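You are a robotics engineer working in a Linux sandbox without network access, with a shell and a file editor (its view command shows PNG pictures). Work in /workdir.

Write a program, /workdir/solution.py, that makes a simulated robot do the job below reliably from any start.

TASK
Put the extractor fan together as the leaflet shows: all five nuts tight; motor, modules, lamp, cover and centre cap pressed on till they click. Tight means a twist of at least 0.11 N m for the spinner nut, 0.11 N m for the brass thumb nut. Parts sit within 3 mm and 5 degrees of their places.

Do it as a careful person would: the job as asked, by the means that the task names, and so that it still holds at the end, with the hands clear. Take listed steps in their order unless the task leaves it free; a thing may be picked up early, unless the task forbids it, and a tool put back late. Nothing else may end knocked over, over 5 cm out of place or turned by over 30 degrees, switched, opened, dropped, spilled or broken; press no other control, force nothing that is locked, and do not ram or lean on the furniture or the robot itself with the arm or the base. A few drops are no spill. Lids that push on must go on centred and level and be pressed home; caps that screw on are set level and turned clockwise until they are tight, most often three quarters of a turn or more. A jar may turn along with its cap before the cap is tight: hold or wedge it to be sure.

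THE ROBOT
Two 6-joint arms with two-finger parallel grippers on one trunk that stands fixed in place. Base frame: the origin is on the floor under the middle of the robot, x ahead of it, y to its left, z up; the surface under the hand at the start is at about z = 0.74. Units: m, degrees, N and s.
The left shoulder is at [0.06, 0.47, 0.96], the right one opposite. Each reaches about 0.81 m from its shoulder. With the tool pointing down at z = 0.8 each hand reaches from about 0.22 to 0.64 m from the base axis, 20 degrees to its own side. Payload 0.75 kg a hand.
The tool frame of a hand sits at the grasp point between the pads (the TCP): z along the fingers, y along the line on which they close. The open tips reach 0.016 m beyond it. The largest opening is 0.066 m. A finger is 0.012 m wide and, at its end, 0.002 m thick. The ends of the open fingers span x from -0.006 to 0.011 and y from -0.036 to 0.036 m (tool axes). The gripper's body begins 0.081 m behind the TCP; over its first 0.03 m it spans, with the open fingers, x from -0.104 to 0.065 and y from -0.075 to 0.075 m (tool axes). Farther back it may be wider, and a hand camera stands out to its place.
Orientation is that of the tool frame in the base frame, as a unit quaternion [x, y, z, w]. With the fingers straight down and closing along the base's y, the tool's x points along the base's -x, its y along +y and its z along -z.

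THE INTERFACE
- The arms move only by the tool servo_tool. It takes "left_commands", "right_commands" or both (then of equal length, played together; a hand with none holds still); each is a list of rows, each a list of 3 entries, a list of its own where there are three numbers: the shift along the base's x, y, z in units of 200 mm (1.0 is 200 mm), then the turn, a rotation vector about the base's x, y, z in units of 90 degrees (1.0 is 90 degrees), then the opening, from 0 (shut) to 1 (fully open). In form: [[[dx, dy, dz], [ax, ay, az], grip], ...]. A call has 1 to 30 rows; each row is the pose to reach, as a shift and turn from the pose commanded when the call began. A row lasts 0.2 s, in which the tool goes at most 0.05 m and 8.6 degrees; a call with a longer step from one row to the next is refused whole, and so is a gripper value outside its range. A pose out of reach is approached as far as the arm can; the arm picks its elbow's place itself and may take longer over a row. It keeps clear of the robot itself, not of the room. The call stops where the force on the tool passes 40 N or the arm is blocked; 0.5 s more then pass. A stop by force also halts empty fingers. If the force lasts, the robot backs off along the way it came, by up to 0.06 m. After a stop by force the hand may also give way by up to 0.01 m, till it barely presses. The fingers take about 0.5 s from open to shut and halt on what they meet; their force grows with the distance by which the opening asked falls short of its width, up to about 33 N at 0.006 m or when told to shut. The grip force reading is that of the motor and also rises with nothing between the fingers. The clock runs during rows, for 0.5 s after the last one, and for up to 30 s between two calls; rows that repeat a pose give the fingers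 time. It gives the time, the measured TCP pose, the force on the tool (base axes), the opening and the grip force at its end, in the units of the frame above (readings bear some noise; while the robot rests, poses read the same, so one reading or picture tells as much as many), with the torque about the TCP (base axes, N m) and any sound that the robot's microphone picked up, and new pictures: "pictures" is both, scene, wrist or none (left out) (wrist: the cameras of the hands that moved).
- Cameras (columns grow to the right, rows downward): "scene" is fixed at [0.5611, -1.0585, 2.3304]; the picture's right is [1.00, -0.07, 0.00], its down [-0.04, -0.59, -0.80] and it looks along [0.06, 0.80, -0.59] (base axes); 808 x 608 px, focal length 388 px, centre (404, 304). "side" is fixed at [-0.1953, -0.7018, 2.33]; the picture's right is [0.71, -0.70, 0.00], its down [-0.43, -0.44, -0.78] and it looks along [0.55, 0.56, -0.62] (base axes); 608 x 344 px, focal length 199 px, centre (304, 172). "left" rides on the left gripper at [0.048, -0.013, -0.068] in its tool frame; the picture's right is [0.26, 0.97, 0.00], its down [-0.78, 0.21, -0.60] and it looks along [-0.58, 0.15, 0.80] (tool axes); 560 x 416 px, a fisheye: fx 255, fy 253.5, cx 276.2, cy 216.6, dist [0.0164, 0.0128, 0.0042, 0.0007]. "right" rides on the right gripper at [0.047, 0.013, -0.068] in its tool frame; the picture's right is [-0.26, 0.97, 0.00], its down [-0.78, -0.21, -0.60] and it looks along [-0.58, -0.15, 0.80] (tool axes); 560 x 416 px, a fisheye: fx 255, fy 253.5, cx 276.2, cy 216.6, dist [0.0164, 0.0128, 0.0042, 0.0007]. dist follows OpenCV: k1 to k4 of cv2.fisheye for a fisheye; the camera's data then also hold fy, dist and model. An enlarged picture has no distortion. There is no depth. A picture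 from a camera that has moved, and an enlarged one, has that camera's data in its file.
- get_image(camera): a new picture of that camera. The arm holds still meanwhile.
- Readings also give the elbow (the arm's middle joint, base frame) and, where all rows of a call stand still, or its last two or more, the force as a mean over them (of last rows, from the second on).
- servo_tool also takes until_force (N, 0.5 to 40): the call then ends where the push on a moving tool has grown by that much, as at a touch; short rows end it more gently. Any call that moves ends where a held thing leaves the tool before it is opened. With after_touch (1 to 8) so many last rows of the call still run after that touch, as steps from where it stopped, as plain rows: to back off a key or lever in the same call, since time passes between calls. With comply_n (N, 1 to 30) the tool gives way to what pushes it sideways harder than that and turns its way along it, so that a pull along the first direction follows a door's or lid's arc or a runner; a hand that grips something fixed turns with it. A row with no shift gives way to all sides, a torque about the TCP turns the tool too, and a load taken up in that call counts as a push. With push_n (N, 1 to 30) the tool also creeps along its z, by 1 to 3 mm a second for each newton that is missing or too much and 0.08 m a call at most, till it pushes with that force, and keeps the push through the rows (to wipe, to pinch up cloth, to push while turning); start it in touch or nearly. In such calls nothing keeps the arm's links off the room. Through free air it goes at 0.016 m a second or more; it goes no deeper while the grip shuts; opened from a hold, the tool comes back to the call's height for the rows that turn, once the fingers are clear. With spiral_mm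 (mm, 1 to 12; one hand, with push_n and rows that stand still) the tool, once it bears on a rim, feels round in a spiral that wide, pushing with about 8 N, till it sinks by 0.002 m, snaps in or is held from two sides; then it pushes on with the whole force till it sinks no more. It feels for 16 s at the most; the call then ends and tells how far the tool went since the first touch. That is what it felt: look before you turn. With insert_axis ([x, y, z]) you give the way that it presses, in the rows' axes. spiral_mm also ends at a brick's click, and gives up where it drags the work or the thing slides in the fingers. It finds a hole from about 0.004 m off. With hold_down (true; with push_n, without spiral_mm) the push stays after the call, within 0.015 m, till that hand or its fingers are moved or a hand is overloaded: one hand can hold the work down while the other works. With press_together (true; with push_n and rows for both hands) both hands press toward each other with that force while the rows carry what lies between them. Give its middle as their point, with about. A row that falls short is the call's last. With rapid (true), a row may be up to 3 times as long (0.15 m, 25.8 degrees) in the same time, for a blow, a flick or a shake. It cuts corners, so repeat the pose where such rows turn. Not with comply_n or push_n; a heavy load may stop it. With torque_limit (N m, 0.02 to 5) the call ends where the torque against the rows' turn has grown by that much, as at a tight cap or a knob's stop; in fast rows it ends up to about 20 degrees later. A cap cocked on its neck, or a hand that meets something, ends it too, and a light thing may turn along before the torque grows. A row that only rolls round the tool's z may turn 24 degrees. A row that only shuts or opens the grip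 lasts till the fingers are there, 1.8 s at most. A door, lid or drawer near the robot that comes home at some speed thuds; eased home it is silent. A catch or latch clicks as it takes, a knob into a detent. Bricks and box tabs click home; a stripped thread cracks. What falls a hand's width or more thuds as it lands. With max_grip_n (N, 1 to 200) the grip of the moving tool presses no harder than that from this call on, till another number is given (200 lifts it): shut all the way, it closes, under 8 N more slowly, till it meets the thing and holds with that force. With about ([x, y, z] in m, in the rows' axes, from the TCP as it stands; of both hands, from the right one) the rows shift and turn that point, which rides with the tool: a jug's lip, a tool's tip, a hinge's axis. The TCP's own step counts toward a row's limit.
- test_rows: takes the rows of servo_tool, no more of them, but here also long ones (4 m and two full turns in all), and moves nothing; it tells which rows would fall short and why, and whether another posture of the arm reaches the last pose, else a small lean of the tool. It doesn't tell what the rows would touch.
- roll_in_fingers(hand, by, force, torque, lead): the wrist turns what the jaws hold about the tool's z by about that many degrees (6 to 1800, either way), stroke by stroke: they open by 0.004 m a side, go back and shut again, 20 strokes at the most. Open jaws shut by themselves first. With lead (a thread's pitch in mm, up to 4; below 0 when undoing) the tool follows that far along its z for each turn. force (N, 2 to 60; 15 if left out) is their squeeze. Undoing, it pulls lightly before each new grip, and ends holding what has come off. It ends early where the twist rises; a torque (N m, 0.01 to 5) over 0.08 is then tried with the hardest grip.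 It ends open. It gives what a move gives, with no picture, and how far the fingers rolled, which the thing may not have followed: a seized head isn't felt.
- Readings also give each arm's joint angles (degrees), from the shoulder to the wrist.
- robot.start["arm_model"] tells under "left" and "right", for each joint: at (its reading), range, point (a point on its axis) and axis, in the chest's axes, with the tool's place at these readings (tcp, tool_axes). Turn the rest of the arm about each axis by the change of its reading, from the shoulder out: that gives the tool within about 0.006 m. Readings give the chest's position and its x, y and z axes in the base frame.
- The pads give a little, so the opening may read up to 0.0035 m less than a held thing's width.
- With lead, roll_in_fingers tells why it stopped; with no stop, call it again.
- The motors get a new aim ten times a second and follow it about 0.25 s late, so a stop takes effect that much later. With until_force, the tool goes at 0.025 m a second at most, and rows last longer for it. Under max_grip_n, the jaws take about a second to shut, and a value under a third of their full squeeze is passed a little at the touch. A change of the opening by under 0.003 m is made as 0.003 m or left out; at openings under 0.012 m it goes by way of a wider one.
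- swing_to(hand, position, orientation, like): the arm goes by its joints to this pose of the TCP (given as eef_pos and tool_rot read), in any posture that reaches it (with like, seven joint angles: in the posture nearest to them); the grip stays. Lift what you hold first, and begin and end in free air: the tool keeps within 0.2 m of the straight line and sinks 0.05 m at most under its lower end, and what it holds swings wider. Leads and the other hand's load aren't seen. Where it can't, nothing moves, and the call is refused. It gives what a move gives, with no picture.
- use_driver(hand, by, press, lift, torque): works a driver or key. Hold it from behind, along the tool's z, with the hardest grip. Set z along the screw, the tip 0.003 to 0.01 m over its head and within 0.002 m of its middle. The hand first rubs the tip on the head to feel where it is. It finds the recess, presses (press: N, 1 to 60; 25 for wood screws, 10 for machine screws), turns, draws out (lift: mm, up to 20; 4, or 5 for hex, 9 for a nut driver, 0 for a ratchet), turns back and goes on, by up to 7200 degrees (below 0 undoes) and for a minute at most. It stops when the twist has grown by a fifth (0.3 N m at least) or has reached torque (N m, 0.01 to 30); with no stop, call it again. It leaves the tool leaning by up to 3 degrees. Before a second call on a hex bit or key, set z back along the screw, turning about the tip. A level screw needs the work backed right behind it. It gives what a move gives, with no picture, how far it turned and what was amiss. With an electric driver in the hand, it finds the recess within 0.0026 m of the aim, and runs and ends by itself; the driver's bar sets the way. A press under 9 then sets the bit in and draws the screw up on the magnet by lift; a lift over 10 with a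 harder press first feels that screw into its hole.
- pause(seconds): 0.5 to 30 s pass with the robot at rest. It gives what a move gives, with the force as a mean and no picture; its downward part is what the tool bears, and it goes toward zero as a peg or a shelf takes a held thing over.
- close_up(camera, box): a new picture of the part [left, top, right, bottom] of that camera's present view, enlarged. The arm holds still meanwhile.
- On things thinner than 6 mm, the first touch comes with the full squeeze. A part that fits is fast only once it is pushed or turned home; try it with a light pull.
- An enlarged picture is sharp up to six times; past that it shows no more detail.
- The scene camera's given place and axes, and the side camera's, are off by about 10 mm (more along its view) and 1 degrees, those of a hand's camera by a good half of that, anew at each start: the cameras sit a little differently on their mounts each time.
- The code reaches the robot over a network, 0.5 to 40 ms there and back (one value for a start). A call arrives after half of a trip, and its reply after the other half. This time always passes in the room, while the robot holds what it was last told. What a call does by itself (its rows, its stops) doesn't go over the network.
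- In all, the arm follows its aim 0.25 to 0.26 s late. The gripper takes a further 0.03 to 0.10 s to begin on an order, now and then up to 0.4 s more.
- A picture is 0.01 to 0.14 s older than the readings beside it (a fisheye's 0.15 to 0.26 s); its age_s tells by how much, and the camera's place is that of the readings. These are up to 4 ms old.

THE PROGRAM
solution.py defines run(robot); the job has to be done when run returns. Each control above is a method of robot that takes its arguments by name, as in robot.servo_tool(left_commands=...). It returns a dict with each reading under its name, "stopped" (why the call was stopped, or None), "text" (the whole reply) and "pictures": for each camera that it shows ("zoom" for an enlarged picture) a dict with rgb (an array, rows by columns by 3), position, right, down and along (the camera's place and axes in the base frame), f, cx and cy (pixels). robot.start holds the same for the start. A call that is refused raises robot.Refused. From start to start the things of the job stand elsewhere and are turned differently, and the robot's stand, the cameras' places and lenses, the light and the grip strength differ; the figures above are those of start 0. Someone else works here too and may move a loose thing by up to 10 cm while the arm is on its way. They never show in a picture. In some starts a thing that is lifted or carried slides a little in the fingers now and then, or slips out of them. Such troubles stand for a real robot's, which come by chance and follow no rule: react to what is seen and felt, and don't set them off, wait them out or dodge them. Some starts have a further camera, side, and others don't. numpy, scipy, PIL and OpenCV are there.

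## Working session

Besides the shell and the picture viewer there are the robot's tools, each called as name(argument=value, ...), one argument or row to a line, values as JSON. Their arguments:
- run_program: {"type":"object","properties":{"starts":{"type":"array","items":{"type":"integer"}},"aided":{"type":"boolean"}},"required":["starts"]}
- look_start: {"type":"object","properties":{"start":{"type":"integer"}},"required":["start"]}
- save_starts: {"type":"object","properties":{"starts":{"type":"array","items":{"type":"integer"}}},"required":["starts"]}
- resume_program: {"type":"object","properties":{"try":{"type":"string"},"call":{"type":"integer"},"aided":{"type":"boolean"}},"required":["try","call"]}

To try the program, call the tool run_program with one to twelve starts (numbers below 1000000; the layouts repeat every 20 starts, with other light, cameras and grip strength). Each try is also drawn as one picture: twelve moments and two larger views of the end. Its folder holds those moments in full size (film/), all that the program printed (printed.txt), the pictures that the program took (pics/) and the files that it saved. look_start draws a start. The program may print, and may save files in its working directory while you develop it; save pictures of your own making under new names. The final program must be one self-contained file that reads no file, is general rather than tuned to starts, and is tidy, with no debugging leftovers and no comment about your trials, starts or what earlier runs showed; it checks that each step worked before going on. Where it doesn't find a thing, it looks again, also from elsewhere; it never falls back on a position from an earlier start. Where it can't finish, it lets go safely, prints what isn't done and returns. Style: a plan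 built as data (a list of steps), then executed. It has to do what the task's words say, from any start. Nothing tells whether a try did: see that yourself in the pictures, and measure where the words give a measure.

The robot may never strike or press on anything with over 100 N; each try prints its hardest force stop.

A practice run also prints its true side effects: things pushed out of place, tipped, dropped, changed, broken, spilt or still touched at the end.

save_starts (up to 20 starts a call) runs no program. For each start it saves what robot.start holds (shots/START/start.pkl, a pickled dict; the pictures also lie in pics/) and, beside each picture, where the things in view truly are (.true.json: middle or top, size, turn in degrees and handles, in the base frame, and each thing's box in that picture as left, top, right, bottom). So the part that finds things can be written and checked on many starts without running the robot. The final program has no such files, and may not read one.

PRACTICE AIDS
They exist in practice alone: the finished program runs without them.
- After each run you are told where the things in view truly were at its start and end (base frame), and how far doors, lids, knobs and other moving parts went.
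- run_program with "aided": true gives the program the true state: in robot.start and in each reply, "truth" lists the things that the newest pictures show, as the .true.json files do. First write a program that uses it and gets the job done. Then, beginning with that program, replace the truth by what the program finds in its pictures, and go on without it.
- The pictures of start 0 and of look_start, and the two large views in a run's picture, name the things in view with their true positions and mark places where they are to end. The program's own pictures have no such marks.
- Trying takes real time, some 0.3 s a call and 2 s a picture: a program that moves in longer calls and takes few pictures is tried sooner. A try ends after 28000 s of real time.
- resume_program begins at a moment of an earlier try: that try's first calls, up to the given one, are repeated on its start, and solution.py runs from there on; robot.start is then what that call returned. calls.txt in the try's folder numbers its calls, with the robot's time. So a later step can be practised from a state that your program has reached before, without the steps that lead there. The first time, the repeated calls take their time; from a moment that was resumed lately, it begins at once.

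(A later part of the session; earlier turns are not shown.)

```bash
cd /workdir; grep -n "== 14" -A48 runs/054_start56/log.txt | cut -c1-220; echo; grep -n "== 14" -A40 runs/054_start58/log.txt | cut -c1-220; cat dev/v.py; cat dev/off.py
```

```text
244: 428  673 == 14 put the grille on (real 1010 s, cpu 92)
245- 428  673   hold left pitch 0 lean 6 w 42.0  0.1s
246- 431  681   loose grille 0.75 (other way 0.00) [528.9 490.1 748.7] L6 h24 moved [0.5 0.4 0.3]
247- 431  681   hold left pitch 0 lean 6 w 42.0  0.1s
248- 435  686    settle True [ 0.3 -0.4 -1.1] F 5.5 n 3
249- 436  688   grab miss [ 0.2 -0.3 -0.9] w 40.7
250- 438  693   housing 0.53 [ 0.5 -0.4  0. ] [ 0.  -0.  -0.2]
251- 438  693   held 0.58 [ 1.9 -0.1 25.8] L0.0 slid [ 0.5 -0.1 -0.1] [ 0.  -0.  -0.6] w 40.5
252- 445  700    settle True [-0.3  0.5 -2.4] F 6.5 n 6
253- 448  703    descend [ -1.1   1.5 -14.3] F 11.6/9.5 n 3
254- 449  709    > servo_tool  stopped in row 3 (left hand): it sank and bears again, or is held from two sides; the commanded pose is now the measured one
255- 449  709    spiral ['the left tool went since the first touch: [0.0032, -0.0013, -0.005]', 'stopped in row 3 (left hand): it sank and bears again, or is held from two sides; the commanded pose is now the measured on
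256- 451  727    spiral ['the left tool went since the first touch: [-0.0008, 0.0069, -0.006]']
257- 464  739    descend [1.3 1.7 2.1] F 12.2/9.5 n 12
258- 464  739   inserted [-1.4 -1.6 -2.1] L4 h0
259- 467  742   housing 0.52 [ 2.7 -1.4  0. ] [-0. -0.  2.]
260- 467  742   seated 0.46 [ 0.6  2.1 -1.7] L3 h-1
261- 467  742 ## done: put the grille on
262- 467  742 == 15 tighten thumb nut 1 (real 1165 s, cpu 95)
263- 467  742   hold left pitch 0 lean 0 w 20.0  0.1s
264- 469  746   loose thumb nut 0.66 (other way 0.36) [410.  426.  748.3] L0 h0 moved [-0.6 -0.3  0.7]
265- 469  746   hold left pitch 0 lean 0 w 20.0  0.1s
266- 473  751    settle True [-0.1 -0.2 -1. ] F 5.7 n 3
267- 474  753   grab miss [-0.2 -0.1 -0.6] w 18.6
268- 476  757   housing 0.55 [-2.9 -4.2 -0. ] [ 0.   0.  -9.6]
269- 476  757   held 0.67 [ 1.3 -0.  20.6] L0.4 slid [ 0.3 -0.1 -0. ] [-0.3  0.2  0. ] w 18.6
270- 478  759   housing 0.53 [-0.5 -0.4 -0. ] [ 0.  -0.  -0.2]
271- 478  759   held 0.67 [ 1.3 -0.  20.6] L0.4 slid [ 0. -0. -0.] [-0.  0.  0.] w 18.6
272- 483  764    settle True [-0.1 -0.4 -0.1] F 2.7 n 4
273- 493  773    descend [-0.8  0.6  5. ] F 9.9/11.2 n 10
274- 493  773   inserted [ 1.   0.2 -5. ] L0 h0
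275- 499  782    descend [-0.4 -0.1  0.4] F 12.4/10.3 n 4
276- 501  784 ## thumb nut: the thumb nut slid over the thread, so it is the wrong way up; trying again
277- 503  787   hold left pitch 144 lean 36 w 20.0 relay [433.3 294.8 758.9] L90 h-30 1.3s
278- 505  791   loose thumb nut 0.75 (other way 0.42) [277.1 179.8 740.7] L0 h0 moved [ 0.4 -0.2  0.4]
279- 505  791   hold left pitch 0 lean 0 w 20.0  0.1s
280- 507  794   loose thumb nut 0.67 (other way 0.38) [276.5 179.8 740.4] L0 h-0 moved [-0.6 -0.  -0.3]
281- 507  794   hold left pitch 0 lean 0 w 20.0  0.1s
282- 511  799    settle True [-0.5 -0.3 -0.7] F 4.6 n 3
283- 512  801   grab miss [-0.3 -0.6 -0.5] w 18.6
284- 514  805   housing 0.52 [0.8 0.3 0. ] [-0.   0.  -0.3]
285- 514  805   held 0.69 [ 1.4 -0.  21.2] L1.2 slid [-0.  -0.1  0.6] [-0.6  1.   0. ] w 18.6
286- 518  810    settle True [ 0.   0.  -1.7] F 5.4 n 3
287- 526  817    descend [ 0.2 -0.7  4. ] F 5.6/11.5 n 8
288- 526  817   inserted [ 0.7  0.3 -4. ] L1 h-0
289- 532  826    descend [-0.2  0.   0.4] F 11.8/11.5 n 4
290- 534  828 ## thumb nut: the thumb nut slid over the thread, so it is the wrong way up; trying again
291- 536  830   hold left pitch 144 lean 36 w 20.0 relay [433.3 294.8 759. ] L90 h-156 1.0s
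292- 538  835   loose thumb nut 0.74 (other way 0.43) [276.4 179.8 740.3] L0 h0 moved [-0.1 -0.2  0. ]

207: 364  550 == 14 put the grille on (real 796 s, cpu 69)
208- 364  550   hold left pitch 0 lean 0 w 42.0  0.0s
209- 367  558   loose grille 0.76 (other way 0.00) [512.1 437.4 749.4] L0 h79 moved [-0.5  0.1  0.1]
210- 367  558   hold left pitch 0 lean 0 w 42.0  0.1s
211- 370  562    settle True [ 0.8  0.4 -0.2] F 5.6 n 2
212- 371  564   grab miss [ 0.7  0.4 -0.1] w 40.7
213- 373  568   housing 0.57 [1.4 1.2 0. ] [-0.   0.   0.3]
214- 373  568   held 0.54 [ 1.1  0.1 25.1] L0.3 slid [0.5 0.1 0. ] [-0.1 -0.3  0.6] w 40.3
215- 378  574    settle True [ 0.4  0.3 -1.7] F 5.4 n 4
216- 380  576    descend [  0.2   0.4 -14. ] F 12.5/10.7 n 2
217- 381  584    > servo_tool  stopped in row 3 (left hand): it sank and bears again, or is held from two sides; the commanded pose is now the measured one
218- 381  584    spiral ['the left tool went since the first touch: [0.0038, -0.0022, -0.0073]', 'stopped in row 3 (left hand): it sank and bears again, or is held from two sides; the commanded pose is now the measured o
219- 388  590    descend [-3.5  2.4 -7.1] F 14.9/10.7 n 6
220- 389  601    > servo_tool  stopped in row 3 (left hand): it sank and bears again, or is held from two sides; the commanded pose is now the measured one
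221- 389  601    spiral ['the left tool went since the first touch: [-0.0049, 0.0064, -0.0084]', 'stopped in row 3 (left hand): it sank and bears again, or is held from two sides; the commanded pose is now the measured o
222- 390  602   inserted [ 2.3  4.5 -1.3] L3 h3
223- 393  604   housing 0.56 [-1.5 -0.1  0.1] [ 0.  -0.  -0.5]
224- 393  604   seated 0.38 [-0.   1.1 -1.8] L3 h1
225- 393  604 ## done: put the grille on
226- 393  604 == 15 tighten thumb nut 1 (real 899 s, cpu 71)
227- 393  604   hold left pitch 0 lean 0 w 20.0  0.1s
228- 395  608   loose thumb nut 0.65 (other way 0.36) [371.3 444.6 748.6] L0 h-0 moved [ 0.7 -0.   0.7]
229- 395  608   hold left pitch 0 lean 0 w 20.0  0.1s
230- 399  613    settle True [-0.1  0.  -1. ] F 6.8 n 3
231- 400  615   grab miss [ 0.1  0.6 -0.7] w 18.5
232- 402  619   housing 0.42 [ 0.5  0.1 -0.1] [ 0.  -0.   0.1]
233- 402  619   held 0.70 [ 0.7  0.1 20.9] L0.5 slid [-0.1  0.1  0.2] [-0.1  0.5  0. ] w 18.5
234- 406  624    settle True [ 0.   0.3 -1.1] F 5.9 n 3
235- 412  630    descend [-0.1  0.1 -4.7] F 15.8/11.5 n 6
236- 412  630   inserted [ 0.1 -0.   4.7] L0 h0
237- 414  634    roll None 159 [-0.4 -0.6  4.9] F 9.4 M 0.1 w 18.5
238- 418  638    centre [-1.   0.5 -1.4] -> [ 0.   1.4 -0.6] n 2
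239- 420  642   housing 0.55 [-1.9 -4.  -0. ] [-0.  -0.  -0.6]
240- 421  644    centre [0.9 3.9 0.9] -> [0.2 1.  0.8] n 1
241- 424  649    roll None 159 [-0.8 -6.1  1.1] F 12.8 M 0.06 w 18.5
242- 427  652    centre [ 3.6 -1.7  1.8] -> [ 1.5 -0.1  1.8] n 1
243- 429  656   housing 0.55 [-9.2  3.5  0.1] [-0.   0.   6.2]
244- 432  660    centre [-3.6  5.1  1.6] -> [0.7 0.2 1.2] n 3
245- 435  667    roll None 160 [-2.9 -7.5 -1. ] F 10.0 M 0.04 w 18.1
246- 438  670    centre [ 4.5 -3.3  3.1] -> [1.2 0.8 1.3] n 1
247- 440  673   housing 0.53 [-5.7 -1.5  0. ] [-0.   0.   5.2]
"""v.py cols size crop file... : sheet of saved views"""
import sys,pickle,cv2,numpy as np
cols,size,crop=int(sys.argv[1]),int(sys.argv[2]),float(sys.argv[3]); ims=[]
for f in sys.argv[4:]:
    im=cv2.imdecode(pickle.load(open(f,'rb'))['png'],1)[...,::-1] if f.endswith('pkl') else cv2.imread(f)
    h=im.shape[0]; a=int(h*(1-crop)/2); im=cv2.resize(im[a:h-a,a:h-a],(size,size),interpolation=cv2.INTER_CUBIC)
    if im.mean()<90: im=np.clip(255*(im/255.)**.65,0,255).astype(np.uint8)
    cv2.putText(im,f.split('/')[-2][:3]+f.split('start')[-1][:-4]+' %d'%h,(3,14),0,.45,(255,0,255)); ims.append(im)
ims+=[0*ims[0]]*(-len(ims)%cols)
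cv2.imwrite('/workdir/pics/a.png',np.vstack([np.hstack(ims[i:i+cols]) for i in range(0,len(ims),cols)]))
"""offline helpers: load state and views of a run"""
import os,sys,pickle,glob
os.makedirs('/tmp/off',exist_ok=True); os.chdir('/tmp/off')
exec(open('/workdir/dev/lib.py').read()); _rate,_examine=rate,examine
exec(open('/workdir/dev/h.py').read())
print=_print; rate,examine=_rate,_examine
def view_of(run,n,f=None,without=None):
    d=pickle.load(open('/workdir/runs/%s/v_%04d.pkl'%(run,n),'rb'))
    v=View(dict(rgb=cv2.imdecode(d['png'],1),f=d['f'],cx=d['cx'],cy=d['cy']),d['pose'],[(fingers_shape(d['width']),d['tool'])],d['neutral'])
    if f: v.screens+=[(s,p) for s,p in f.things(without) if s not in (BOARD,ROOM_FOR_LEAFLET)]
    return v
def st(run,i): return restore('/workdir/runs/%s/state%d.pkl'%(run,i),None)
def draw(v,items):
    im=v.rgb.copy()
    for shape,pose in items:
        for p in v.edges(shape,pose)[1]: cv2.circle(im,tuple(int(c) for c in np.rint(p*16)),10,(255,0,255),-1,cv2.LINE_AA,4)
    return im
def crop(v,im,point,r):
    c=v.project(np.array([point]))[0]; h=r*v.scale(np.array(point)); return cv2.getRectSubPix(im,(int(2*h),int(2*h)),tuple(float(x) for x in c))
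def sheet(ims,cols,size,out='/workdir/pics/a.png'):
    ims=[cv2.resize(m,(size,size),interpolation=cv2.INTER_AREA if m.shape[0]>size else cv2.INTER_CUBIC) for m in ims]; ims+=[0*ims[0]]*(-len(ims)%cols)
    if os.path.exists(out): os.remove(out)
    cv2.imwrite(out,np.vstack([np.hstack(ims[i:i+cols]) for i in range(0,len(ims),cols)])[...,::-1])
```

```bash
cd /workdir; cat src/s5b_find.py; grep -n "def grille_shape" -A32 src/s2_models.py; grep -n "def housing_shape" -A36 src/s2_models.py; grep -n "def refind_housing" -A22 src/s5_motion.py
```

```text
# ------------------------------------------------------------------------------ finding parts

def resting_poses(kind, point, terrain):
    """The ways in which a part may rest with its middle over a point or lean on a step there, in groups."""
    rim = compass(24)
    under, near, far = (terrain.height(point + rim * radius) for radius in (1, 7, min(kind.radius, 45) + 5))
    spins = turn("z", np.arange(0, 360 / kind.symmetry, np.clip(600 / kind.radius, 6, 12)) * DEG if kind.symmetry else [0])
    faces = turn("z", [0, np.pi / 2] if kind.symmetry == 2 else [0])
    attitudes = {UPRIGHT: spins, LYING: products(turn("z", around(24)), turn("x", LYING) @ faces),
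                 UPSIDE_DOWN: turn("x", np.pi) @ spins}
    levels = [np.median(under)] + [level for level in (near.min(), near.max()) if abs(level - np.median(under)) > 5]
    groups = [(attitudes[rest], level) for rest in kind.rests for level in levels]
    if 5 < np.ptp(far) < 15:
        x, y, _ = (far - far.mean()) @ rim
        uphill = turn("z", np.arctan2(y, x))
        leans = np.array([0.4, 0.75]) * min(np.arctan2(12, kind.radius), 45 * DEG)
        groups.append((products(uphill @ turn("y", -leans) @ inverse(uphill), spins), far.min()))
    groups = [(poses @ move(z=-kind.waist), level) for poses, level in groups]
    return [move(point[0], point[1], level - apply(poses, kind.hull)[..., 2].min(1)) @ poses for poses, level in groups]


def tidied(kind, pose):
    """A measured pose with a slight lean taken out and, for a round part, with its x axis level."""
    axis = pose[:3, 2]
    rest = min(kind.rests, key=lambda rest: abs(lean(pose) - rest))
    tidy = from_vector(np.r_[0, 0, 0, unit([-axis[1], axis[0], 0]) * (rest - lean(pose))])
    if abs(lean(pose) - rest) < min(6 * DEG, 1.5 / kind.radius):
        pose = move(*kind.middle(pose)) @ tidy @ move(*-kind.middle(pose)) @ pose
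    if not kind.symmetry:
        across = pose[2, :2] if length(pose[2, :2]) > 1e-3 else pose[1, :2]
        pose = pose @ turn("z", np.arctan2(-across[0], across[1]))
    return pose


def mark_evidence(view, kind, pose):
    """From 1 where the ring on a part's end shows, to -1 where it should but does not; 0 where one cannot tell."""
    radius, z, tolerance = kind.mark
    centre = pose @ move(z=z)
    facing = unit((inverse(centre) @ view.pose)[:3, 3])[2] * np.sign(z - kind.waist)
    rings = [apply(centre, compass(32) * (radius + share * tolerance)) for share in (-1, 1, 3)]
    shown = view.shows(rings[1])
    if facing < 0.3 or tolerance * view.scale(centre[:3, 3]) < 1.2 or shown.mean() < 0.6:
        return 0.0
    across, beside = np.median(length(np.diff([view.sample(view.lab, ring[shown]) for ring in rings], axis=0)), axis=1)
    return np.clip((across - 1.3 * beside - 3) / 2.5, -1, 1) * min(1, (facing - 0.3) / 0.2)


def rate(view, kind, match, whole=True):
    """Weighs a match's score by the part's paint and mark, by what is out of sight and by how likely its lean is."""
    eye = (inverse(match.pose) @ view.pose)[:3, 3]
    score = match.score * (1.0 if lean(match.pose) < 50 * DEG else 0.93)
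    if kind.mark:
        score *= 1 + 0.3 * (mark_evidence(view, kind, match.pose) - max(mark_evidence(view, kind, kind.flipped(match.pose)), 0))
    for index, (points, (paint, _, _, needed)) in enumerate(zip(kind.patches, kind.coats)):
        facing = points[~kind.shape.hides(points, eye)]
        facing = apply(match.pose, facing * [0.9, 0.9, 1])
        shown = facing[view.shows(facing)]
        if index == 0 and whole:
            score *= np.sqrt(len(shown) / max(len(facing), 1))
        if len(shown) > 0.1 * len(points):
            score *= 0.2 + 0.8 * min(1, view.painted(paint, shown).mean() / needed)
    return Match(match.pose, score, match.information)


def examine(view, kind, groups, radius, expected=None):
    """The best match of a part within radius of the poses; each group of them gets its chance.

    With an expected pose the best match is shaken and turned over, and the end that was up is taken as the likelier.
    """
    def fitted(pose, reach):
        return rate(view, kind, fit([view], kind.shape, pose, reach, (pose, [25, 25, 2, 0.06, 0.06, 1], move(*kind.middle(pose)))))

    def worth(match):
        return match.score * (1.12 if expected is not None and match.pose[:3, 2] @ expected[:3, 2] > 0.7 else 1)

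    step = np.clip(kind.radius / 8, 1.3, 3.0)
    found = []
    for poses in groups:
        found += sweep(view, kind.shape, poses, disc(radius, step), step, 3, 70, 2 if len(poses) < 3 else 1, screened=True)
    found += [kind.flipped(pose) for pose in found if abs(lean(pose) - LYING) < 0.1]
    best = max((fitted(pose, 1.5 * step) for pose in found), key=worth)
    if expected is not None:
        best = max([best] + [fitted(move(*offset) @ best.pose, step) for offset in np.r_[np.eye(3), -np.eye(3)] * step], key=worth)
        if UPSIDE_DOWN in kind.rests:
            best = max(best, fitted(kind.flipped(best.pose), 1.0), key=worth)
    return best


def spot(view, kinds, terrain, zone, known):
    """Candidates for the kinds of parts in a zone (x and y range), from patches of their paint: (kind, match) pairs.

    The known places (kinds and poses), with their shadows, are left out.
    """
    cell = 2.5
    xs, ys = (np.arange(low, high, cell) for low, high in zone)
    points = lattice(xs, ys, [0.0])
    points[:, 2] = terrain.height(points)
    shown = view.shows(points + [0, 0, 10]) & (length(points - view.pose[:3, 3]) < 480)
    for kind, pose in known:
        shown &= length((points - kind.middle(pose))[:, :2]) > kind.core + 4
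    candidates = []
    for kind in kinds:
        patch = np.zeros(len(points), np.float32)
        tops = points[shown] + [0, 0, min(0.7 * kind.height, 28)]
        patch[shown] = np.mean([view.painted(paint, tops) for paint, *_ in kind.coats], axis=0)
        size = min(kind.radius, 50) / cell
        narrow, wide = (cv2.GaussianBlur(patch.reshape(len(xs), len(ys)), (0, 0), share * size) for share in (0.55, 1.3))
        blobs = (narrow - 0.7 * wide).ravel()
        for _ in range(6 if kind in (NUT, SPINNER) else 3):
            if blobs.max() < 0.08:
                break
            point = points[blobs.argmax()]
            blobs[length(points - point) < 1.5 * kind.radius] = 0
            candidates.append((kind, examine(view, kind, resting_poses(kind, point, terrain), 8 + 0.35 * kind.radius)))
    return candidates


209:def grille_shape():
210-    shape = Shape(2.0)
211-    shape.lathe([(21.05, 3.5), (21.05, 22.8)], 15.9)
212-    shape.tube(15.9, 56.6, 0, 3)
213-    for radius, z in ((15.9, 22.3), (32, 3.5), (42.65, 3.5), (53, 3.5), (56.65, 3.5)):
214-        shape.circle(radius, z)
215-    for angle in around(4) + np.pi / 4:
216-        x, y, _ = apply(turn("z", angle), np.array([[82.0, 0, 0]]))[0]
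217-        shape.tube(3.1, 9, 0, 4, x, y)
218-        for radius, z in ((9, 4), (3.1, 4), (9, 0)):
219-            shape.circle(radius, z, x, y)
220-        shape.block(apply(turn("z", angle), lattice([55, 75], [-5, 5], [0, 4])))
221-        for side in (-5, 5):
222-            shape.line(*apply(turn("z", angle), np.array([[58, side, 4], [73, side, 4]])))
223-    return shape
224-
225-
226-def board_shape():
227-    shape = Shape(4.0)
228-    shape.box((-135, 135), (-150, 150), (0, BOARD_THICKNESS), edged=True)
229-    shape.rectangle(0, 0, 264, 294, BOARD_THICKNESS)
230-    return shape
231-
232-
233-def leaflet_shape():
234-    shape = Shape(5.0)
235-    shape.block(np.r_[lattice([-96, 96], [-210, 210], [0]), lattice([57, 60], [-210, 210], [265])])
236-    shape.polygon(np.array([[-96, -210, 0], [-96, 210, 0], [57, 210, 265], [57, -210, 265]]))
237-    return shape
238-
239-
240-def room_shape(foot, top):
241-    """Room that is left for things that have not been seen yet."""
142:def housing_shape():
143-    shape = Shape(2.5)
144-    shape.box((-108, 108), (-80, 80), (0, PLATE_TOP), edged=True)
145-    shape.lathe([(53.4, PLATE_TOP), (53.4, DUCT_TOP)], 49.9, DUCT_X)
146-    shape.circle(49.9, DUCT_TOP, DUCT_X)
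147-    for x, y, inner, outer, top in ((DUCT_X, 0, 20.3, 23.8, 19.7), (SOCKET_X, -58, 7.3, 10.6, 17.3)):
148-        shape.tube(inner, outer, PLATE_TOP, top, x, y)
149-        shape.flank((outer, PLATE_TOP), (outer, top), x, y)
150-        for radius, z in ((inner, top), (outer, top), (inner, PLATE_TOP)):
151-            shape.circle(radius, z, x, y)
152-    shape.circle(10.6, PLATE_TOP, SOCKET_X, -58)
153-    for x, y in STUDS:
154-        shape.lathe([(6.95, PLATE_TOP), (6.95, DUCT_TOP), (2.5, DUCT_TOP), (2.5, 77.5)], 0, x, y)
155-    top = 17.7
156-    for z in (PLATE_TOP, top):
157-        for y, width, depth in ((20, 34.6, 91.8), (42, 23.4, 35.3), (-8, 23.4, 23.4)):
158-            shape.rectangle(SOCKET_X, y, width, depth, z)
159-    for y in ((-25.9, -19.7), (3.7, 24.35), (59.65, 65.9)):
160-        shape.box((SOCKET_X - 17.3, SOCKET_X + 17.3), y, (PLATE_TOP - 1, top))
161-    for x in ((-17.3, -11.7), (11.7, 17.3)):
162-        shape.box(np.add(x, SOCKET_X), (-25.9, 65.9), (PLATE_TOP - 1, top))
163-    return shape
164-
165-
166-def turned_shape(profile, bore=0.0, rims=()):
167-    shape = Shape(1.2)
168-    shape.lathe(profile, bore)
169-    for radius, z in rims:
170-        shape.circle(radius, z)
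171-    return shape
172-
173-
174-def spinner_shape():
175-    shape = turned_shape([(12, 0.3), (12, 10.8)], rims=[(4, 0)])
176-    dome = [(12, 10.8), (11.3, 12.9), (10, 14.8), (8.3, 16.2), (6.3, 17.2), (3, 17.9)]
177-    for low, high in zip(dome, dome[1:]):
178-        shape.tube(0, high[0], low[1] - 0.3, high[1])
210:def refind_housing(view, shape, pose, radius, prior=None, pivot=None):
211-    """Fits the housing where it is expected, then within radius of there; it may have turned along with a nut at pivot."""
212-    match = fit([view], shape, pose, 4.0, prior)
213-    if match.score < HOUSING_SEEN + 0.05:
214-        turns = turn("z", np.arange(-8, 9, 2) * DEG)
215-        if pivot is not None:
216-            turns = pivot @ turn("z", np.arange(-44, 13, 2) * DEG) @ inverse(pivot)
217-        found = sweep(view, shape, pose @ turns, disc(radius, 2.5, (-6, 0, 6)), 2.5, 4, 200, screened=True)
218-        match = max(match, best_fit([view], shape, found, 5.0, prior), key=lambda found: found.score)
219-    return jiggle([view], shape, match, 3.5, HOUSING_SEEN, prior)
220-
221-
222-def search_flat(view, shape, centre, radius, headings):
223-    """Looks for a large thing that stands flat on the table."""
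224-    poses = move(centre[0], centre[1], TABLE) @ turn("z", headings)
225-    found = sweep(view, shape, poses, disc(radius, 9.0), 9.0, 6, samples=200, peaks=2)
226-    return max((fit([view], shape, pose, 14.0, (pose, FLAT)) for pose in found), key=lambda match: match.score)
227-
228-
```

```bash
cd /workdir; rm -f pics/a.png; python3 dev/v.py 2 640 1 runs/054_start56/ov_0438_held.jpg runs/054_start56/ov_0467_seated.jpg runs/054_start58/ov_0373_held.jpg runs/054_start58/ov_0393_seated.jpg; for r in runs/05[234]_*; do echo -n "$r: "; awk '/== 14/{p=1} /== 15/{p=0} p' $r/log.txt | grep -E "held|descend|spiral \[|inserted|seated|housing" | cut -c10-90 | sed 's/  */ /g' | tr '\n' '|' | cut -c1-520; echo; done
```

```text
runs/052_start20:  housing 0.63 [ 0.9 -0.7 0. ] [ 0. 0. -0.3]| held 0.64 [ 1.8 0. 25.7] L0.3 slid [0.4 0.1 0.1] [0.2 0.1 0. ] w 40.9| descend [-0.3 0.2 1.2] F 12.7/11.0 n 8| descend [-0.3 0.2 -3.8] F 12.7/11.0 n 0| inserted [ 0.2 -0.2 3.8] L0 h0| housing 0.63 [-0.1 -0. 0. ] [-0. 0. -0.]| held 0.66 [ 1.5 -0.1 29. ] L0.5 slid [-0.2 -0.1 3.3] [ 0.2 -0.4 0.5] w 40.9| descend [-0.2 -0.4 4. ] F 5.1/10.8 n 7| descend [-0.6 -0.7 -0.5] F 14.4/10.8 n 4| inserted [0.6 0.6 0.5] L0 h0| housing 0.57 [-0. 0.2 0. ] [0. 0. 0.1]| seated 0.74 [0.2 0.6

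runs/052_start22:  housing 0.62 [ 2. -0.1 0. ] [-0. -0. -0.1]| held 0.64 [ 1. -0.2 25.2] L0.9 slid [ 0.1 -0. -0. ] [ 0.7 0.5 -0.1] w 40.7| descend [-0. 0.8 4.3] F 5.3/10.8 n 9| descend [-0.1 0.8 -0.6] F 12.0/10.8 n 2| inserted [0.8 0.1 0.6] L0 h0| housing 0.65 [-0.3 0.2 -0. ] [ 0. -0. -0.]| seated 0.69 [ 0.9 -0.3 0.3] L0 h0|

runs/052_start24:  housing 0.63 [ 0.6 -1.4 0. ] [-0. -0. -0.2]| held 0.65 [ 0.7 -0.1 23.9] L0.7 slid [ 0.5 -0.1 -0.2] [-0.2 -0.7 0. ] w 40.7| descend [ 0.5 -0.1 4.1] F 3.4/9.5 n 8| descend [-0.2 0.4 -0.1] F 14.4/9.5 n 2| inserted [0.5 0.1 0.1] L0 h-0| housing 0.67 [-0.4 0.3 0.1] [-0. 0. -0.1]| seated 0.70 [ 0.6 -0.3 1. ] L0 h-0|

runs/052_start28:  housing 0.59 [ 0.6 -0.2 0. ] [ 0. 0. -0.1]| held 0.68 [ 0.6 0.2 25.3] L0.4 slid [-0.2 0.1 -0.1] [-0.4 0.2 0.1] w 40.8| descend [-0.4 0.1 4.5] F 4.9/11.4 n 7| descend [-0.9 0.3 -0.2] F 16.7/11.4 n 3| inserted [0.9 0.1 0.2] L0 h-0| housing 0.62 [-0.3 -0.4 -0. ] [-0. -0. 0.1]| seated 0.73 [ 1. -0.2 0.3] L0 h0|

runs/052_start30: 
runs/052_start31:  housing 0.60 [ 0.3 -0.3 0. ] [ 0. 0. -0.1]| held 0.64 [ 0.3 0.3 25.5] L0.9 slid [0.1 0.2 0.1] [-0.6 -0.6 -0.4] w 40.8| descend [-0.1 0.9 4.3] F 5.9/10.5 n 7| descend [-0.2 0.9 -0.2] F 11.5/10.5 n 1| inserted [ 0.1 -0.9 0.2] L0 h-0| housing 0.61 [-0.2 -0.2 0. ] [-0. 0. 0.]| seated 0.69 [ 0.1 -0.7 0.6] L0 h0|

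runs/052_start34:  housing 0.57 [ 0.2 -0.7 0. ] [-0. -0. -0.1]| held 0.65 [ 0.6 0.2 24.1] L0.5 slid [-0.9 0. -0.3] [-0.5 0.1 -0.2] w 40.8| descend [-0.9 0.6 4.6] F 6.4/9.5 n 7| descend [-1. 0.6 -0.2] F 11.7/9.5 n 1| inserted [ 1. -0.5 0.2] L0 h-0| housing 0.59 [-0.2 -0.1 -0. ] [ 0. 0. -0.1]| seated 0.71 [ 0.7 -0.5 0.1] L0 h0|

runs/052_start35: 
runs/053_start21:  housing 0.66 [ 1. -0.9 0. ] [ 0. -0. 0.2]| held 0.67 [ 0.9 0.2 24.2] L0.5 slid [ 0.2 0.2 -0.1] [-0.3 -0.5 -0.1] w 41.0| descend [-0.8 0.4 4.3] F 8.4/9.5 n 9| descend [-0.9 0.4 -0.5] F 12.6/9.5 n 1| inserted [0.4 0.9 0.5] L0 h0| housing 0.65 [ 0.4 -0. 0. ] [-0. 0. 0.]| seated 0.74 [0.4 0.6 0.7] L0 h0|

runs/053_start23:  housing 0.58 [ 1. -0.1 -0. ] [ 0. -0. -0.1]| held 0.64 [ 1.1 -0.1 25.5] L0.2 slid [ 0.1 -0. 0.1] [ 0.2 -0.1 -0.2] w 40.8| descend [-0.9 0.2 4.7] F 11.5/9.5 n 9| descend [-0.9 0.2 -0.3] F 11.5/9.5 n 0| inserted [ 0.9 -0.3 0.3] L0 h0| housing 0.57 [-0.1 0.1 0. ] [-0. 0. -0.]| seated 0.71 [ 0.8 -0.4 0.4] L0 h0|

runs/053_start25:  housing 0.68 [0.2 0.1 0. ] [ 0. -0. -0.2]| held 0.63 [ 1.1 0.1 25.9] L0.5 slid [-0. 0. 0.] [-0.1 -0.5 0. ] w 40.5| descend [-0.6 0.1 4.2] F 4.3/10.6 n 7| descend [-0.8 0.5 -0.7] F 11.0/10.6 n 2| inserted [ 0.9 -0.3 0.7] L0 h-0| housing 0.64 [0. 0.3 0. ] [ 0. -0. -0.]| seated 0.69 [ 0.9 -0.2 0.4] L0 h-0|

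runs/053_start26:  housing 0.62 [1.8 0.1 0. ] [-0. 0. 1.1]| held 0.63 [ 0.7 0. 25.4] L0.0 slid [-0.1 0. -0.1] [-0. -0. -0.] w 41.0| descend [-0.3 0.9 4.1] F 7.0/9.5 n 8| descend [-0.4 1. -0.8] F 10.8/9.5 n 1| inserted [ 0.4 -1. 0.8] L0 h-0| housing 0.56 [ 0. -0.2 0. ] [-0. 0. -0.1]| seated 0.72 [ 0.5 -0.7 1.2] L0 h0|

runs/053_start27:  housing 0.53 [-0.3 -0.2 -0. ] [-0. 0. 0.1]| held 0.61 [ 1.1 0. 23.7] L0.4 slid [ 0.1 0.1 -0.1] [ 0.4 -0.1 -0.2] w 40.8| descend [ 0.7 -0.1 4.2] F 4.1/10.0 n 7| descend [ 0.7 0.2 -0.3] F 10.7/10.0 n 3| inserted [-0.6 -0.4 0.3] L0 h0| housing 0.53 [0.4 0.4 0.1] [-0. -0. -0.1]| seated 0.65 [-1.2 -0.2 0.7] L0 h0|

runs/053_start29:  housing 0.55 [ 5. -1.5 -0. ] [-0. 0. -1.4]| held 0.67 [-0.7 0.1 25.5] L10.5 slid [-0.7 0.1 -0.1] [-0.3 -0.5 -0.4] w 41.0| descend [ 0.5 -0.6 4.7] F 3.6/9.5 n 7| descend [0.1 0. 0. ] F 11.3/9.5 n 3| inserted [-0.1 -0. -0. ] L0 h-0| housing 0.61 [-0.3 -0.2 0. ] [0. 0. 0.1]| seated 0.71 [ 0. -0.2 0.3] L0 h-0|

runs/053_start32:  housing 0.59 [ 0.2 -0.1 -0. ] [-0. 0. -0.4]| held 0.68 [ 2.1 -0.2 23.6] L0.3 slid [-0.1 -0.2 -0.4] [-0.1 -0.3 0.1] w 40.8| descend [0.1 0.7 4. ] F 4.7/9.5 n 7| descend [-0.3 1.1 -0.4] F 10.0/9.5 n 2| inserted [-0.6 -0.9 0.4] L0 h-0| housing 0.60 [-0.1 0.1 0. ] [ 0. -0. -0.]| seated 0.71 [-0.6 -0.6 0.4] L0 h0|

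runs/053_start33:  housing 0.54 [ 0. 0.8 -0. ] [ 0. 0. -0.1]| held 0.66 [ 1.4 -0. 25.1] L0.1 slid [-0.1 -0.1 -0.2] [-0. 0.1 0.3] w 40.8| descend [-0.4 0.8 4.1] F 6.0/10.7 n 9| descend [-0.7 1. -0.3] F 14.0/10.7 n 3| inserted [ 0.7 -1. 0.3] L0 h0| housing 0.61 [ 0.6 -0.1 0. ] [0. 0. 0.2]| seated 0.70 [ 0.7 -0.5 1. ] L0 h-0|

runs/053_start36: 
runs/053_start37: 
runs/053_start38:  housing 0.66 [ 1.8 -0.3 -0. ] [0. 0. 0.4]| held 0.66 [ 0.7 0. 25.3] L0.1 slid [0.3 0. 0. ] [-0. -0.1 -0. ] w 40.8| descend [-0.6 0.3 4.3] F 6.8/9.5 n 9| descend [-0.6 0.4 -0.5] F 9.6/9.5 n 1| inserted [ 0.6 -0.5 0.5] L0 h0| housing 0.62 [ 0.1 -0.1 0.1] [-0. 0. -0.]| seated 0.74 [ 0.7 -0.3 0.5] L0 h0|

runs/053_start39:  housing 0.63 [ 4.7 -1.1 -0. ] [ 0. 0. -0.6]| held 0.64 [ 1.4 0. 25.4] L0.2 slid [ 0.1 0.1 -0.3] [ 0.1 -0.2 0. ] w 40.7| descend [1. 0.1 4.2] F 3.8/9.5 n 7| descend [ 0.3 0.6 -0.2] F 13.8/9.5 n 4| inserted [-0.3 -0.6 0.2] L0 h-0| housing 0.61 [ 0. -0.3 0.1] [-0. -0. -0.]| seated 0.74 [-0.3 0.3 0.2] L0 h-0|

runs/054_start43:  housing 0.62 [ 0.3 0. -0. ] [ 0. 0.1 -0.1]| held 0.65 [ 1.8 0.1 23.8] L0.4 slid [-0.4 0.1 0.1] [-0.4 0. -0. ] w 40.8| descend [-0.4 0.9 0.6] F 15.7/10.3 n 10| inserted [ 0.4 -0.9 0.4] L0 h0| housing 0.59 [-0.1 -0. 0. ] [ 0. -0. -0.1]| seated 0.72 [ 0.2 -0.9 0.5] L0 h0|

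runs/054_start44:  housing 0.62 [ 1.4 -3.2 -0. ] [-0. 0. -1.8]| held 0.63 [ 1.2 -0.1 24.3] L0.4 slid [ 0.7 -0. -0.7] [ 0.3 -0.2 -0. ] w 40.9| descend [-0.9 1. 0.9] F 11.3/9.5 n 10| inserted [1.2 0.6 0.1] L0 h0| housing 0.60 [-0.2 0.7 0.1] [0. 0. 0.1]| seated 0.67 [1.2 0.1 1.1] L0 h-0|

runs/054_start45:  housing 0.70 [ 0.7 -0.7 0.1] [-0. 0. -0.2]| held 0.67 [ 0.5 -0.1 24.7] L0.6 slid [-0.5 -0.1 0.2] [-0.3 -0.5 -0. ] w 40.3| descend [-0.9 0.7 0.7] F 12.0/9.5 n 10| inserted [ 1. -0.6 0.3] L0 h0| housing 0.63 [-0.2 0.3 0. ] [ 0. -0. -0.1]| seated 0.72 [ 0.8 -0.1 0.7] L0 h0|

runs/054_start46:  housing 0.50 [ 4.9 -1.3 0. ] [ 0. -0. -0.2]| held 0.66 [ 1. 0.1 24.2] L0.3 slid [ 0.7 0.1 -0.1] [ 0.2 -0.2 0.1] w 41.0| descend [ 0.4 -0. 0.2] F 10.2/10.0 n 9| inserted [-0.1 0.4 0.8] L0 h0| housing 0.55 [-0.2 0. 0. ] [-0. 0. -0.]| seated 0.70 [0.4 0.5 0.8] L0 h0|

runs/054_start47:  housing 0.53 [ 0.4 1.4 -0. ] [0. 0. 0.7]| held 0.67 [ 0.7 -0.1 24.4] L0.2 slid [-0.1 -0.1 -0.2] [ 0.2 -0.1 0. ] w 40.8| descend [-0.7 0.5 0.7] F 14.9/11.2 n 10| inserted [ 0.7 -0.5 0.3] L0 h0| housing 0.57 [0.1 0.1 0. ] [ 0. -0. 0.1]| seated 0.68 [ 0.6 -0.2 0.4] L0 h-0|

runs/054_start50:  housing 0.54 [ 0.9 -1.1 0. ] [-0. 0. -0.4]| held 0.64 [ 0.9 -0. 25.8] L0.3 slid [ 0.1 -0. 0.2] [-0.1 -0.3 0.2] w 40.8| descend [-0.4 0.8 0.8] F 10.7/9.5 n 17| inserted [ 0.5 -0.7 0.2] L0 h0| housing 0.56 [-0.4 -0.1 0. ] [-0. 0. -0.1]| seated 0.67 [ 0.7 -0.6 0.5] L0 h-0|

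runs/054_start52:  housing 0.66 [ 1.4 -2.4 0.1] [-0. -0. -1.2]| held 0.66 [ 0.4 0.1 25.4] L0.3 slid [0.1 0.1 0.1] [-0.1 -0.3 -0.2] w 40.7| descend [-1.1 0.5 0.7] F 15.6/10.3 n 11| inserted [ 1.2 -0.3 0.3] L0 h0| housing 0.63 [-0.1 -0.2 0. ] [-0. 0. -0.1]| seated 0.72 [ 0.7 -0.6 0.4] L0 h0|

runs/054_start53:  housing 0.50 [ 0.7 -2.5 0. ] [-0. 0. -1.2]| held 0.62 [ 1.1 0.2 25.4] L0.2 slid [ 0.1 0.2 -0.2] [-0.1 -0.1 0. ] w 40.7| descend [-1.1 0.6 0.5] F 15.2/10.4 n 11| inserted [ 1.2 -0.3 0.5] L0 h0| housing 0.53 [-0.7 0.6 0. ] [0. 0. 0.]| seated 0.68 [ 0.6 -0.8 0.7] L0 h-0|

runs/054_start54: 
runs/054_start56:  housing 0.53 [ 0.5 -0.4 0. ] [ 0. -0. -0.2]| held 0.58 [ 1.9 -0.1 25.8] L0.0 slid [ 0.5 -0.1 -0.1] [ 0. -0. -0.6] w 40.5| descend [ -1.1 1.5 -14.3] F 11.6/9.5 n 3| > servo_tool stopped in row 3 (left hand): it sank and bears again, or is he| spiral ['the left tool went since the first touch: [0.0032, -0.0013, -0.005]'| spiral ['the left tool went since the first touch: [-0.0008, 0.0069, -0.006]'| descend [1.3 1.7 2.1] F 12.2/9.5 n 12| inserted [-1.4 -1.6 -2.1] L4 h0| housing 0.52 [ 2.7 -1.4 0. ] [-0. -0. 2.]| seat

runs/054_start57:  housing 0.58 [ 1.5 -0.2 0. ] [-0. -0. -0.]| held 0.63 [ 1.4 -0.1 25.6] L0.2 slid [-0.3 -0.1 0.3] [-0. -0.2 0.3] w 40.6| descend [-0.2 1. 0.8] F 12.6/10.6 n 10| inserted [ 0.8 -0.5 0.2] L0 h0| housing 0.62 [ 0. -0.4 0. ] [-0. 0. 0.2]| seated 0.71 [ 0.9 -0.4 0.5] L0 h-0|

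runs/054_start58:  housing 0.57 [1.4 1.2 0. ] [-0. 0. 0.3]| held 0.54 [ 1.1 0.1 25.1] L0.3 slid [0.5 0.1 0. ] [-0.1 -0.3 0.6] w 40.3| descend [ 0.2 0.4 -14. ] F 12.5/10.7 n 2| > servo_tool stopped in row 3 (left hand): it sank and bears again, or is he| spiral ['the left tool went since the first touch: [0.0038, -0.0022, -0.0073]| descend [-3.5 2.4 -7.1] F 14.9/10.7 n 6| > servo_tool stopped in row 3 (left hand): it sank and bears again, or is he| spiral ['the left tool went since the first touch: [-0.0049, 0.0064, -0.0084]| inserte
```

View /workdir/pics/a.png

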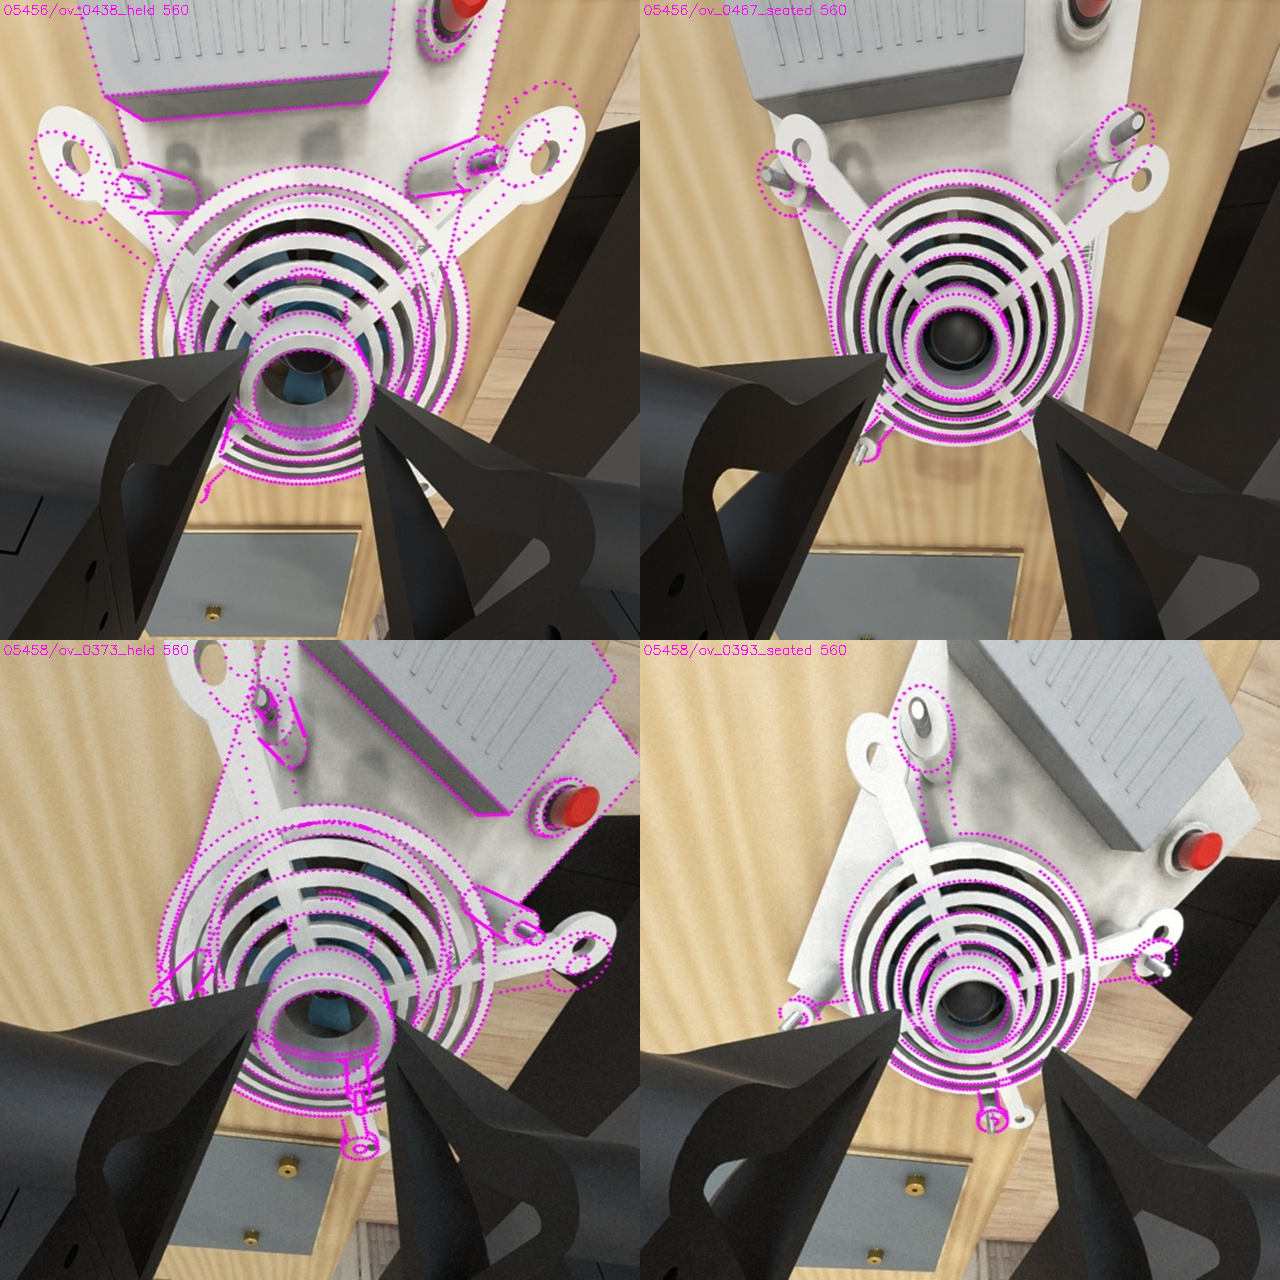

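```bash
cd /workdir; grep -n "== 10" -A48 runs/054_start54/log.txt | cut -c1-200; ls runs/054_start54/ov_0[23]* | head -40; rm -f pics/a.png; python3 dev/v.py 3 500 1 runs/054_start56/ov_0431_loose.jpg runs/054_start58/ov_0367_loose.jpg runs/054_start54/ov_02[789]*_loose.jpg runs/054_start54/ov_0321_loose.jpg
```

```text
152: 271  454 == 10 press the lamp in (real 711 s, cpu 65)
153- 271  454   hold right pitch 90 lean 0 w 14.0 relay [ 347.7 -250.4  756. ] L90 h-150 1.0s
154- 274  464   loose lamp 0.44 (other way 0.21) [ 422.9 -181.6  746.7] L89 h-179 moved [-1.5 -3.3  2.7]
155- 274  464   hold right pitch 90 lean 0 w 14.0 relay [ 347.7 -250.4  756. ] L90 h-150 1.1s
156- 277  468    settle False [1.1 1.  0.5] F 4.4 n 2
157- 278  470   grab miss [0.4 1.  0.6] w 12.9
158- 285  479    descend [-1.2 -0.3  2.8] F 12.0/10.7 n 5
159- 287  482   hold right pitch 44 lean 46 w 14.0 relay [ 361.7 -300.   749. ] L0 h-0 1.7s
160- 290  492   loose lamp 0.63 (other way 0.25) [ 347.7 -249.5  755.5] L90 h-151 moved [-1.1  0.7 -0.5]
161- 290  492   hold right pitch 44 lean 46 w 14.0 relay [ 361.7 -300.   749. ] L0 h-0 1.7s
162- 291  496    > servo_tool  stopped in row 5 (right hand): the held thing left the tool; the commanded pose is now the measured one
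163- 292  496 ## lamp: the right hand stopped: stopped in row 5 (right hand): the held thing left the tool; the commanded pose is now the measured one; trying again
164- 294  499   hold right pitch 52 lean 38 w 14.0 relay [ 341.7 -240.   749. ] L0 h30 1.0s
165- 297  509   DOUBT lamp [ 347.7 -249.5  755.5] L90 h-151
166- 297  509   loose lamp 0.15 (other way 0.07) [ 363.1 -243.   754.1] L84 h-150 moved [15.3  6.4 -0.2]
167- 299  512   scores lamp 0.00
168- 301  515   scores lamp 0.43
169- 303  518   scores lamp 0.43
170- 305  521   scores lamp 0.43
171- 307  524   scores lamp 0.43
172- 309  527   scores lamp 0.43
173- 311  529   scores lamp 0.43
174- 313  531   scores lamp 0.43
175- 315  533   scores lamp 0.43
176- 317  536   scores lamp 0.43
177- 319  538   scores lamp 0.43
178- 319  538   part lamp [ 363.  -242.1  755.6] L90 h-151
179- 319  538   hold right pitch 90 lean 0 w 24.3 relay [ 347.7 -250.4  756. ] L90 h-150 0.8s
180- 321  543   DOUBT lamp [ 363.  -242.1  755.6] L90 h-151
181- 321  543   loose lamp 0.13 (other way 0.07) [ 368.6 -252.4  756.1] L96 h-149 moved [  5.2 -10.6  -0.8]
182- 323  546   scores lamp 0.00
183- 325  549   scores lamp 0.00
184- 327  552   scores lamp 0.00
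185- 329  555   scores lamp 0.00
186- 331  558   scores lamp 0.00
187- 333  561   scores lamp 0.28
188- 335  563   scores lamp 0.28
189- 337  566   scores lamp 0.28
190- 339  568   scores lamp 0.28
191- 341  570   scores lamp 0.30
192- 343  573   scores lamp 0.30
193- 345  576   scores lamp 0.30
194- 347  578   scores lamp 0.31
195- 349  580   scores lamp 0.31
196- 351  583   scores lamp 0.31
197- 353  585   scores lamp 0.31
198- 355  588   scores lamp 0.31
199- 357  590   scores lamp 0.31
200- 360  596   scores lamp 0.31
runs/054_start54/ov_0271_seated.jpg
runs/054_start54/ov_0274_loose.jpg
runs/054_start54/ov_0290_loose.jpg
runs/054_start54/ov_0297_loose.jpg
runs/054_start54/ov_0321_loose.jpg
runs/054_start54/ov_0369_loose.jpg
```

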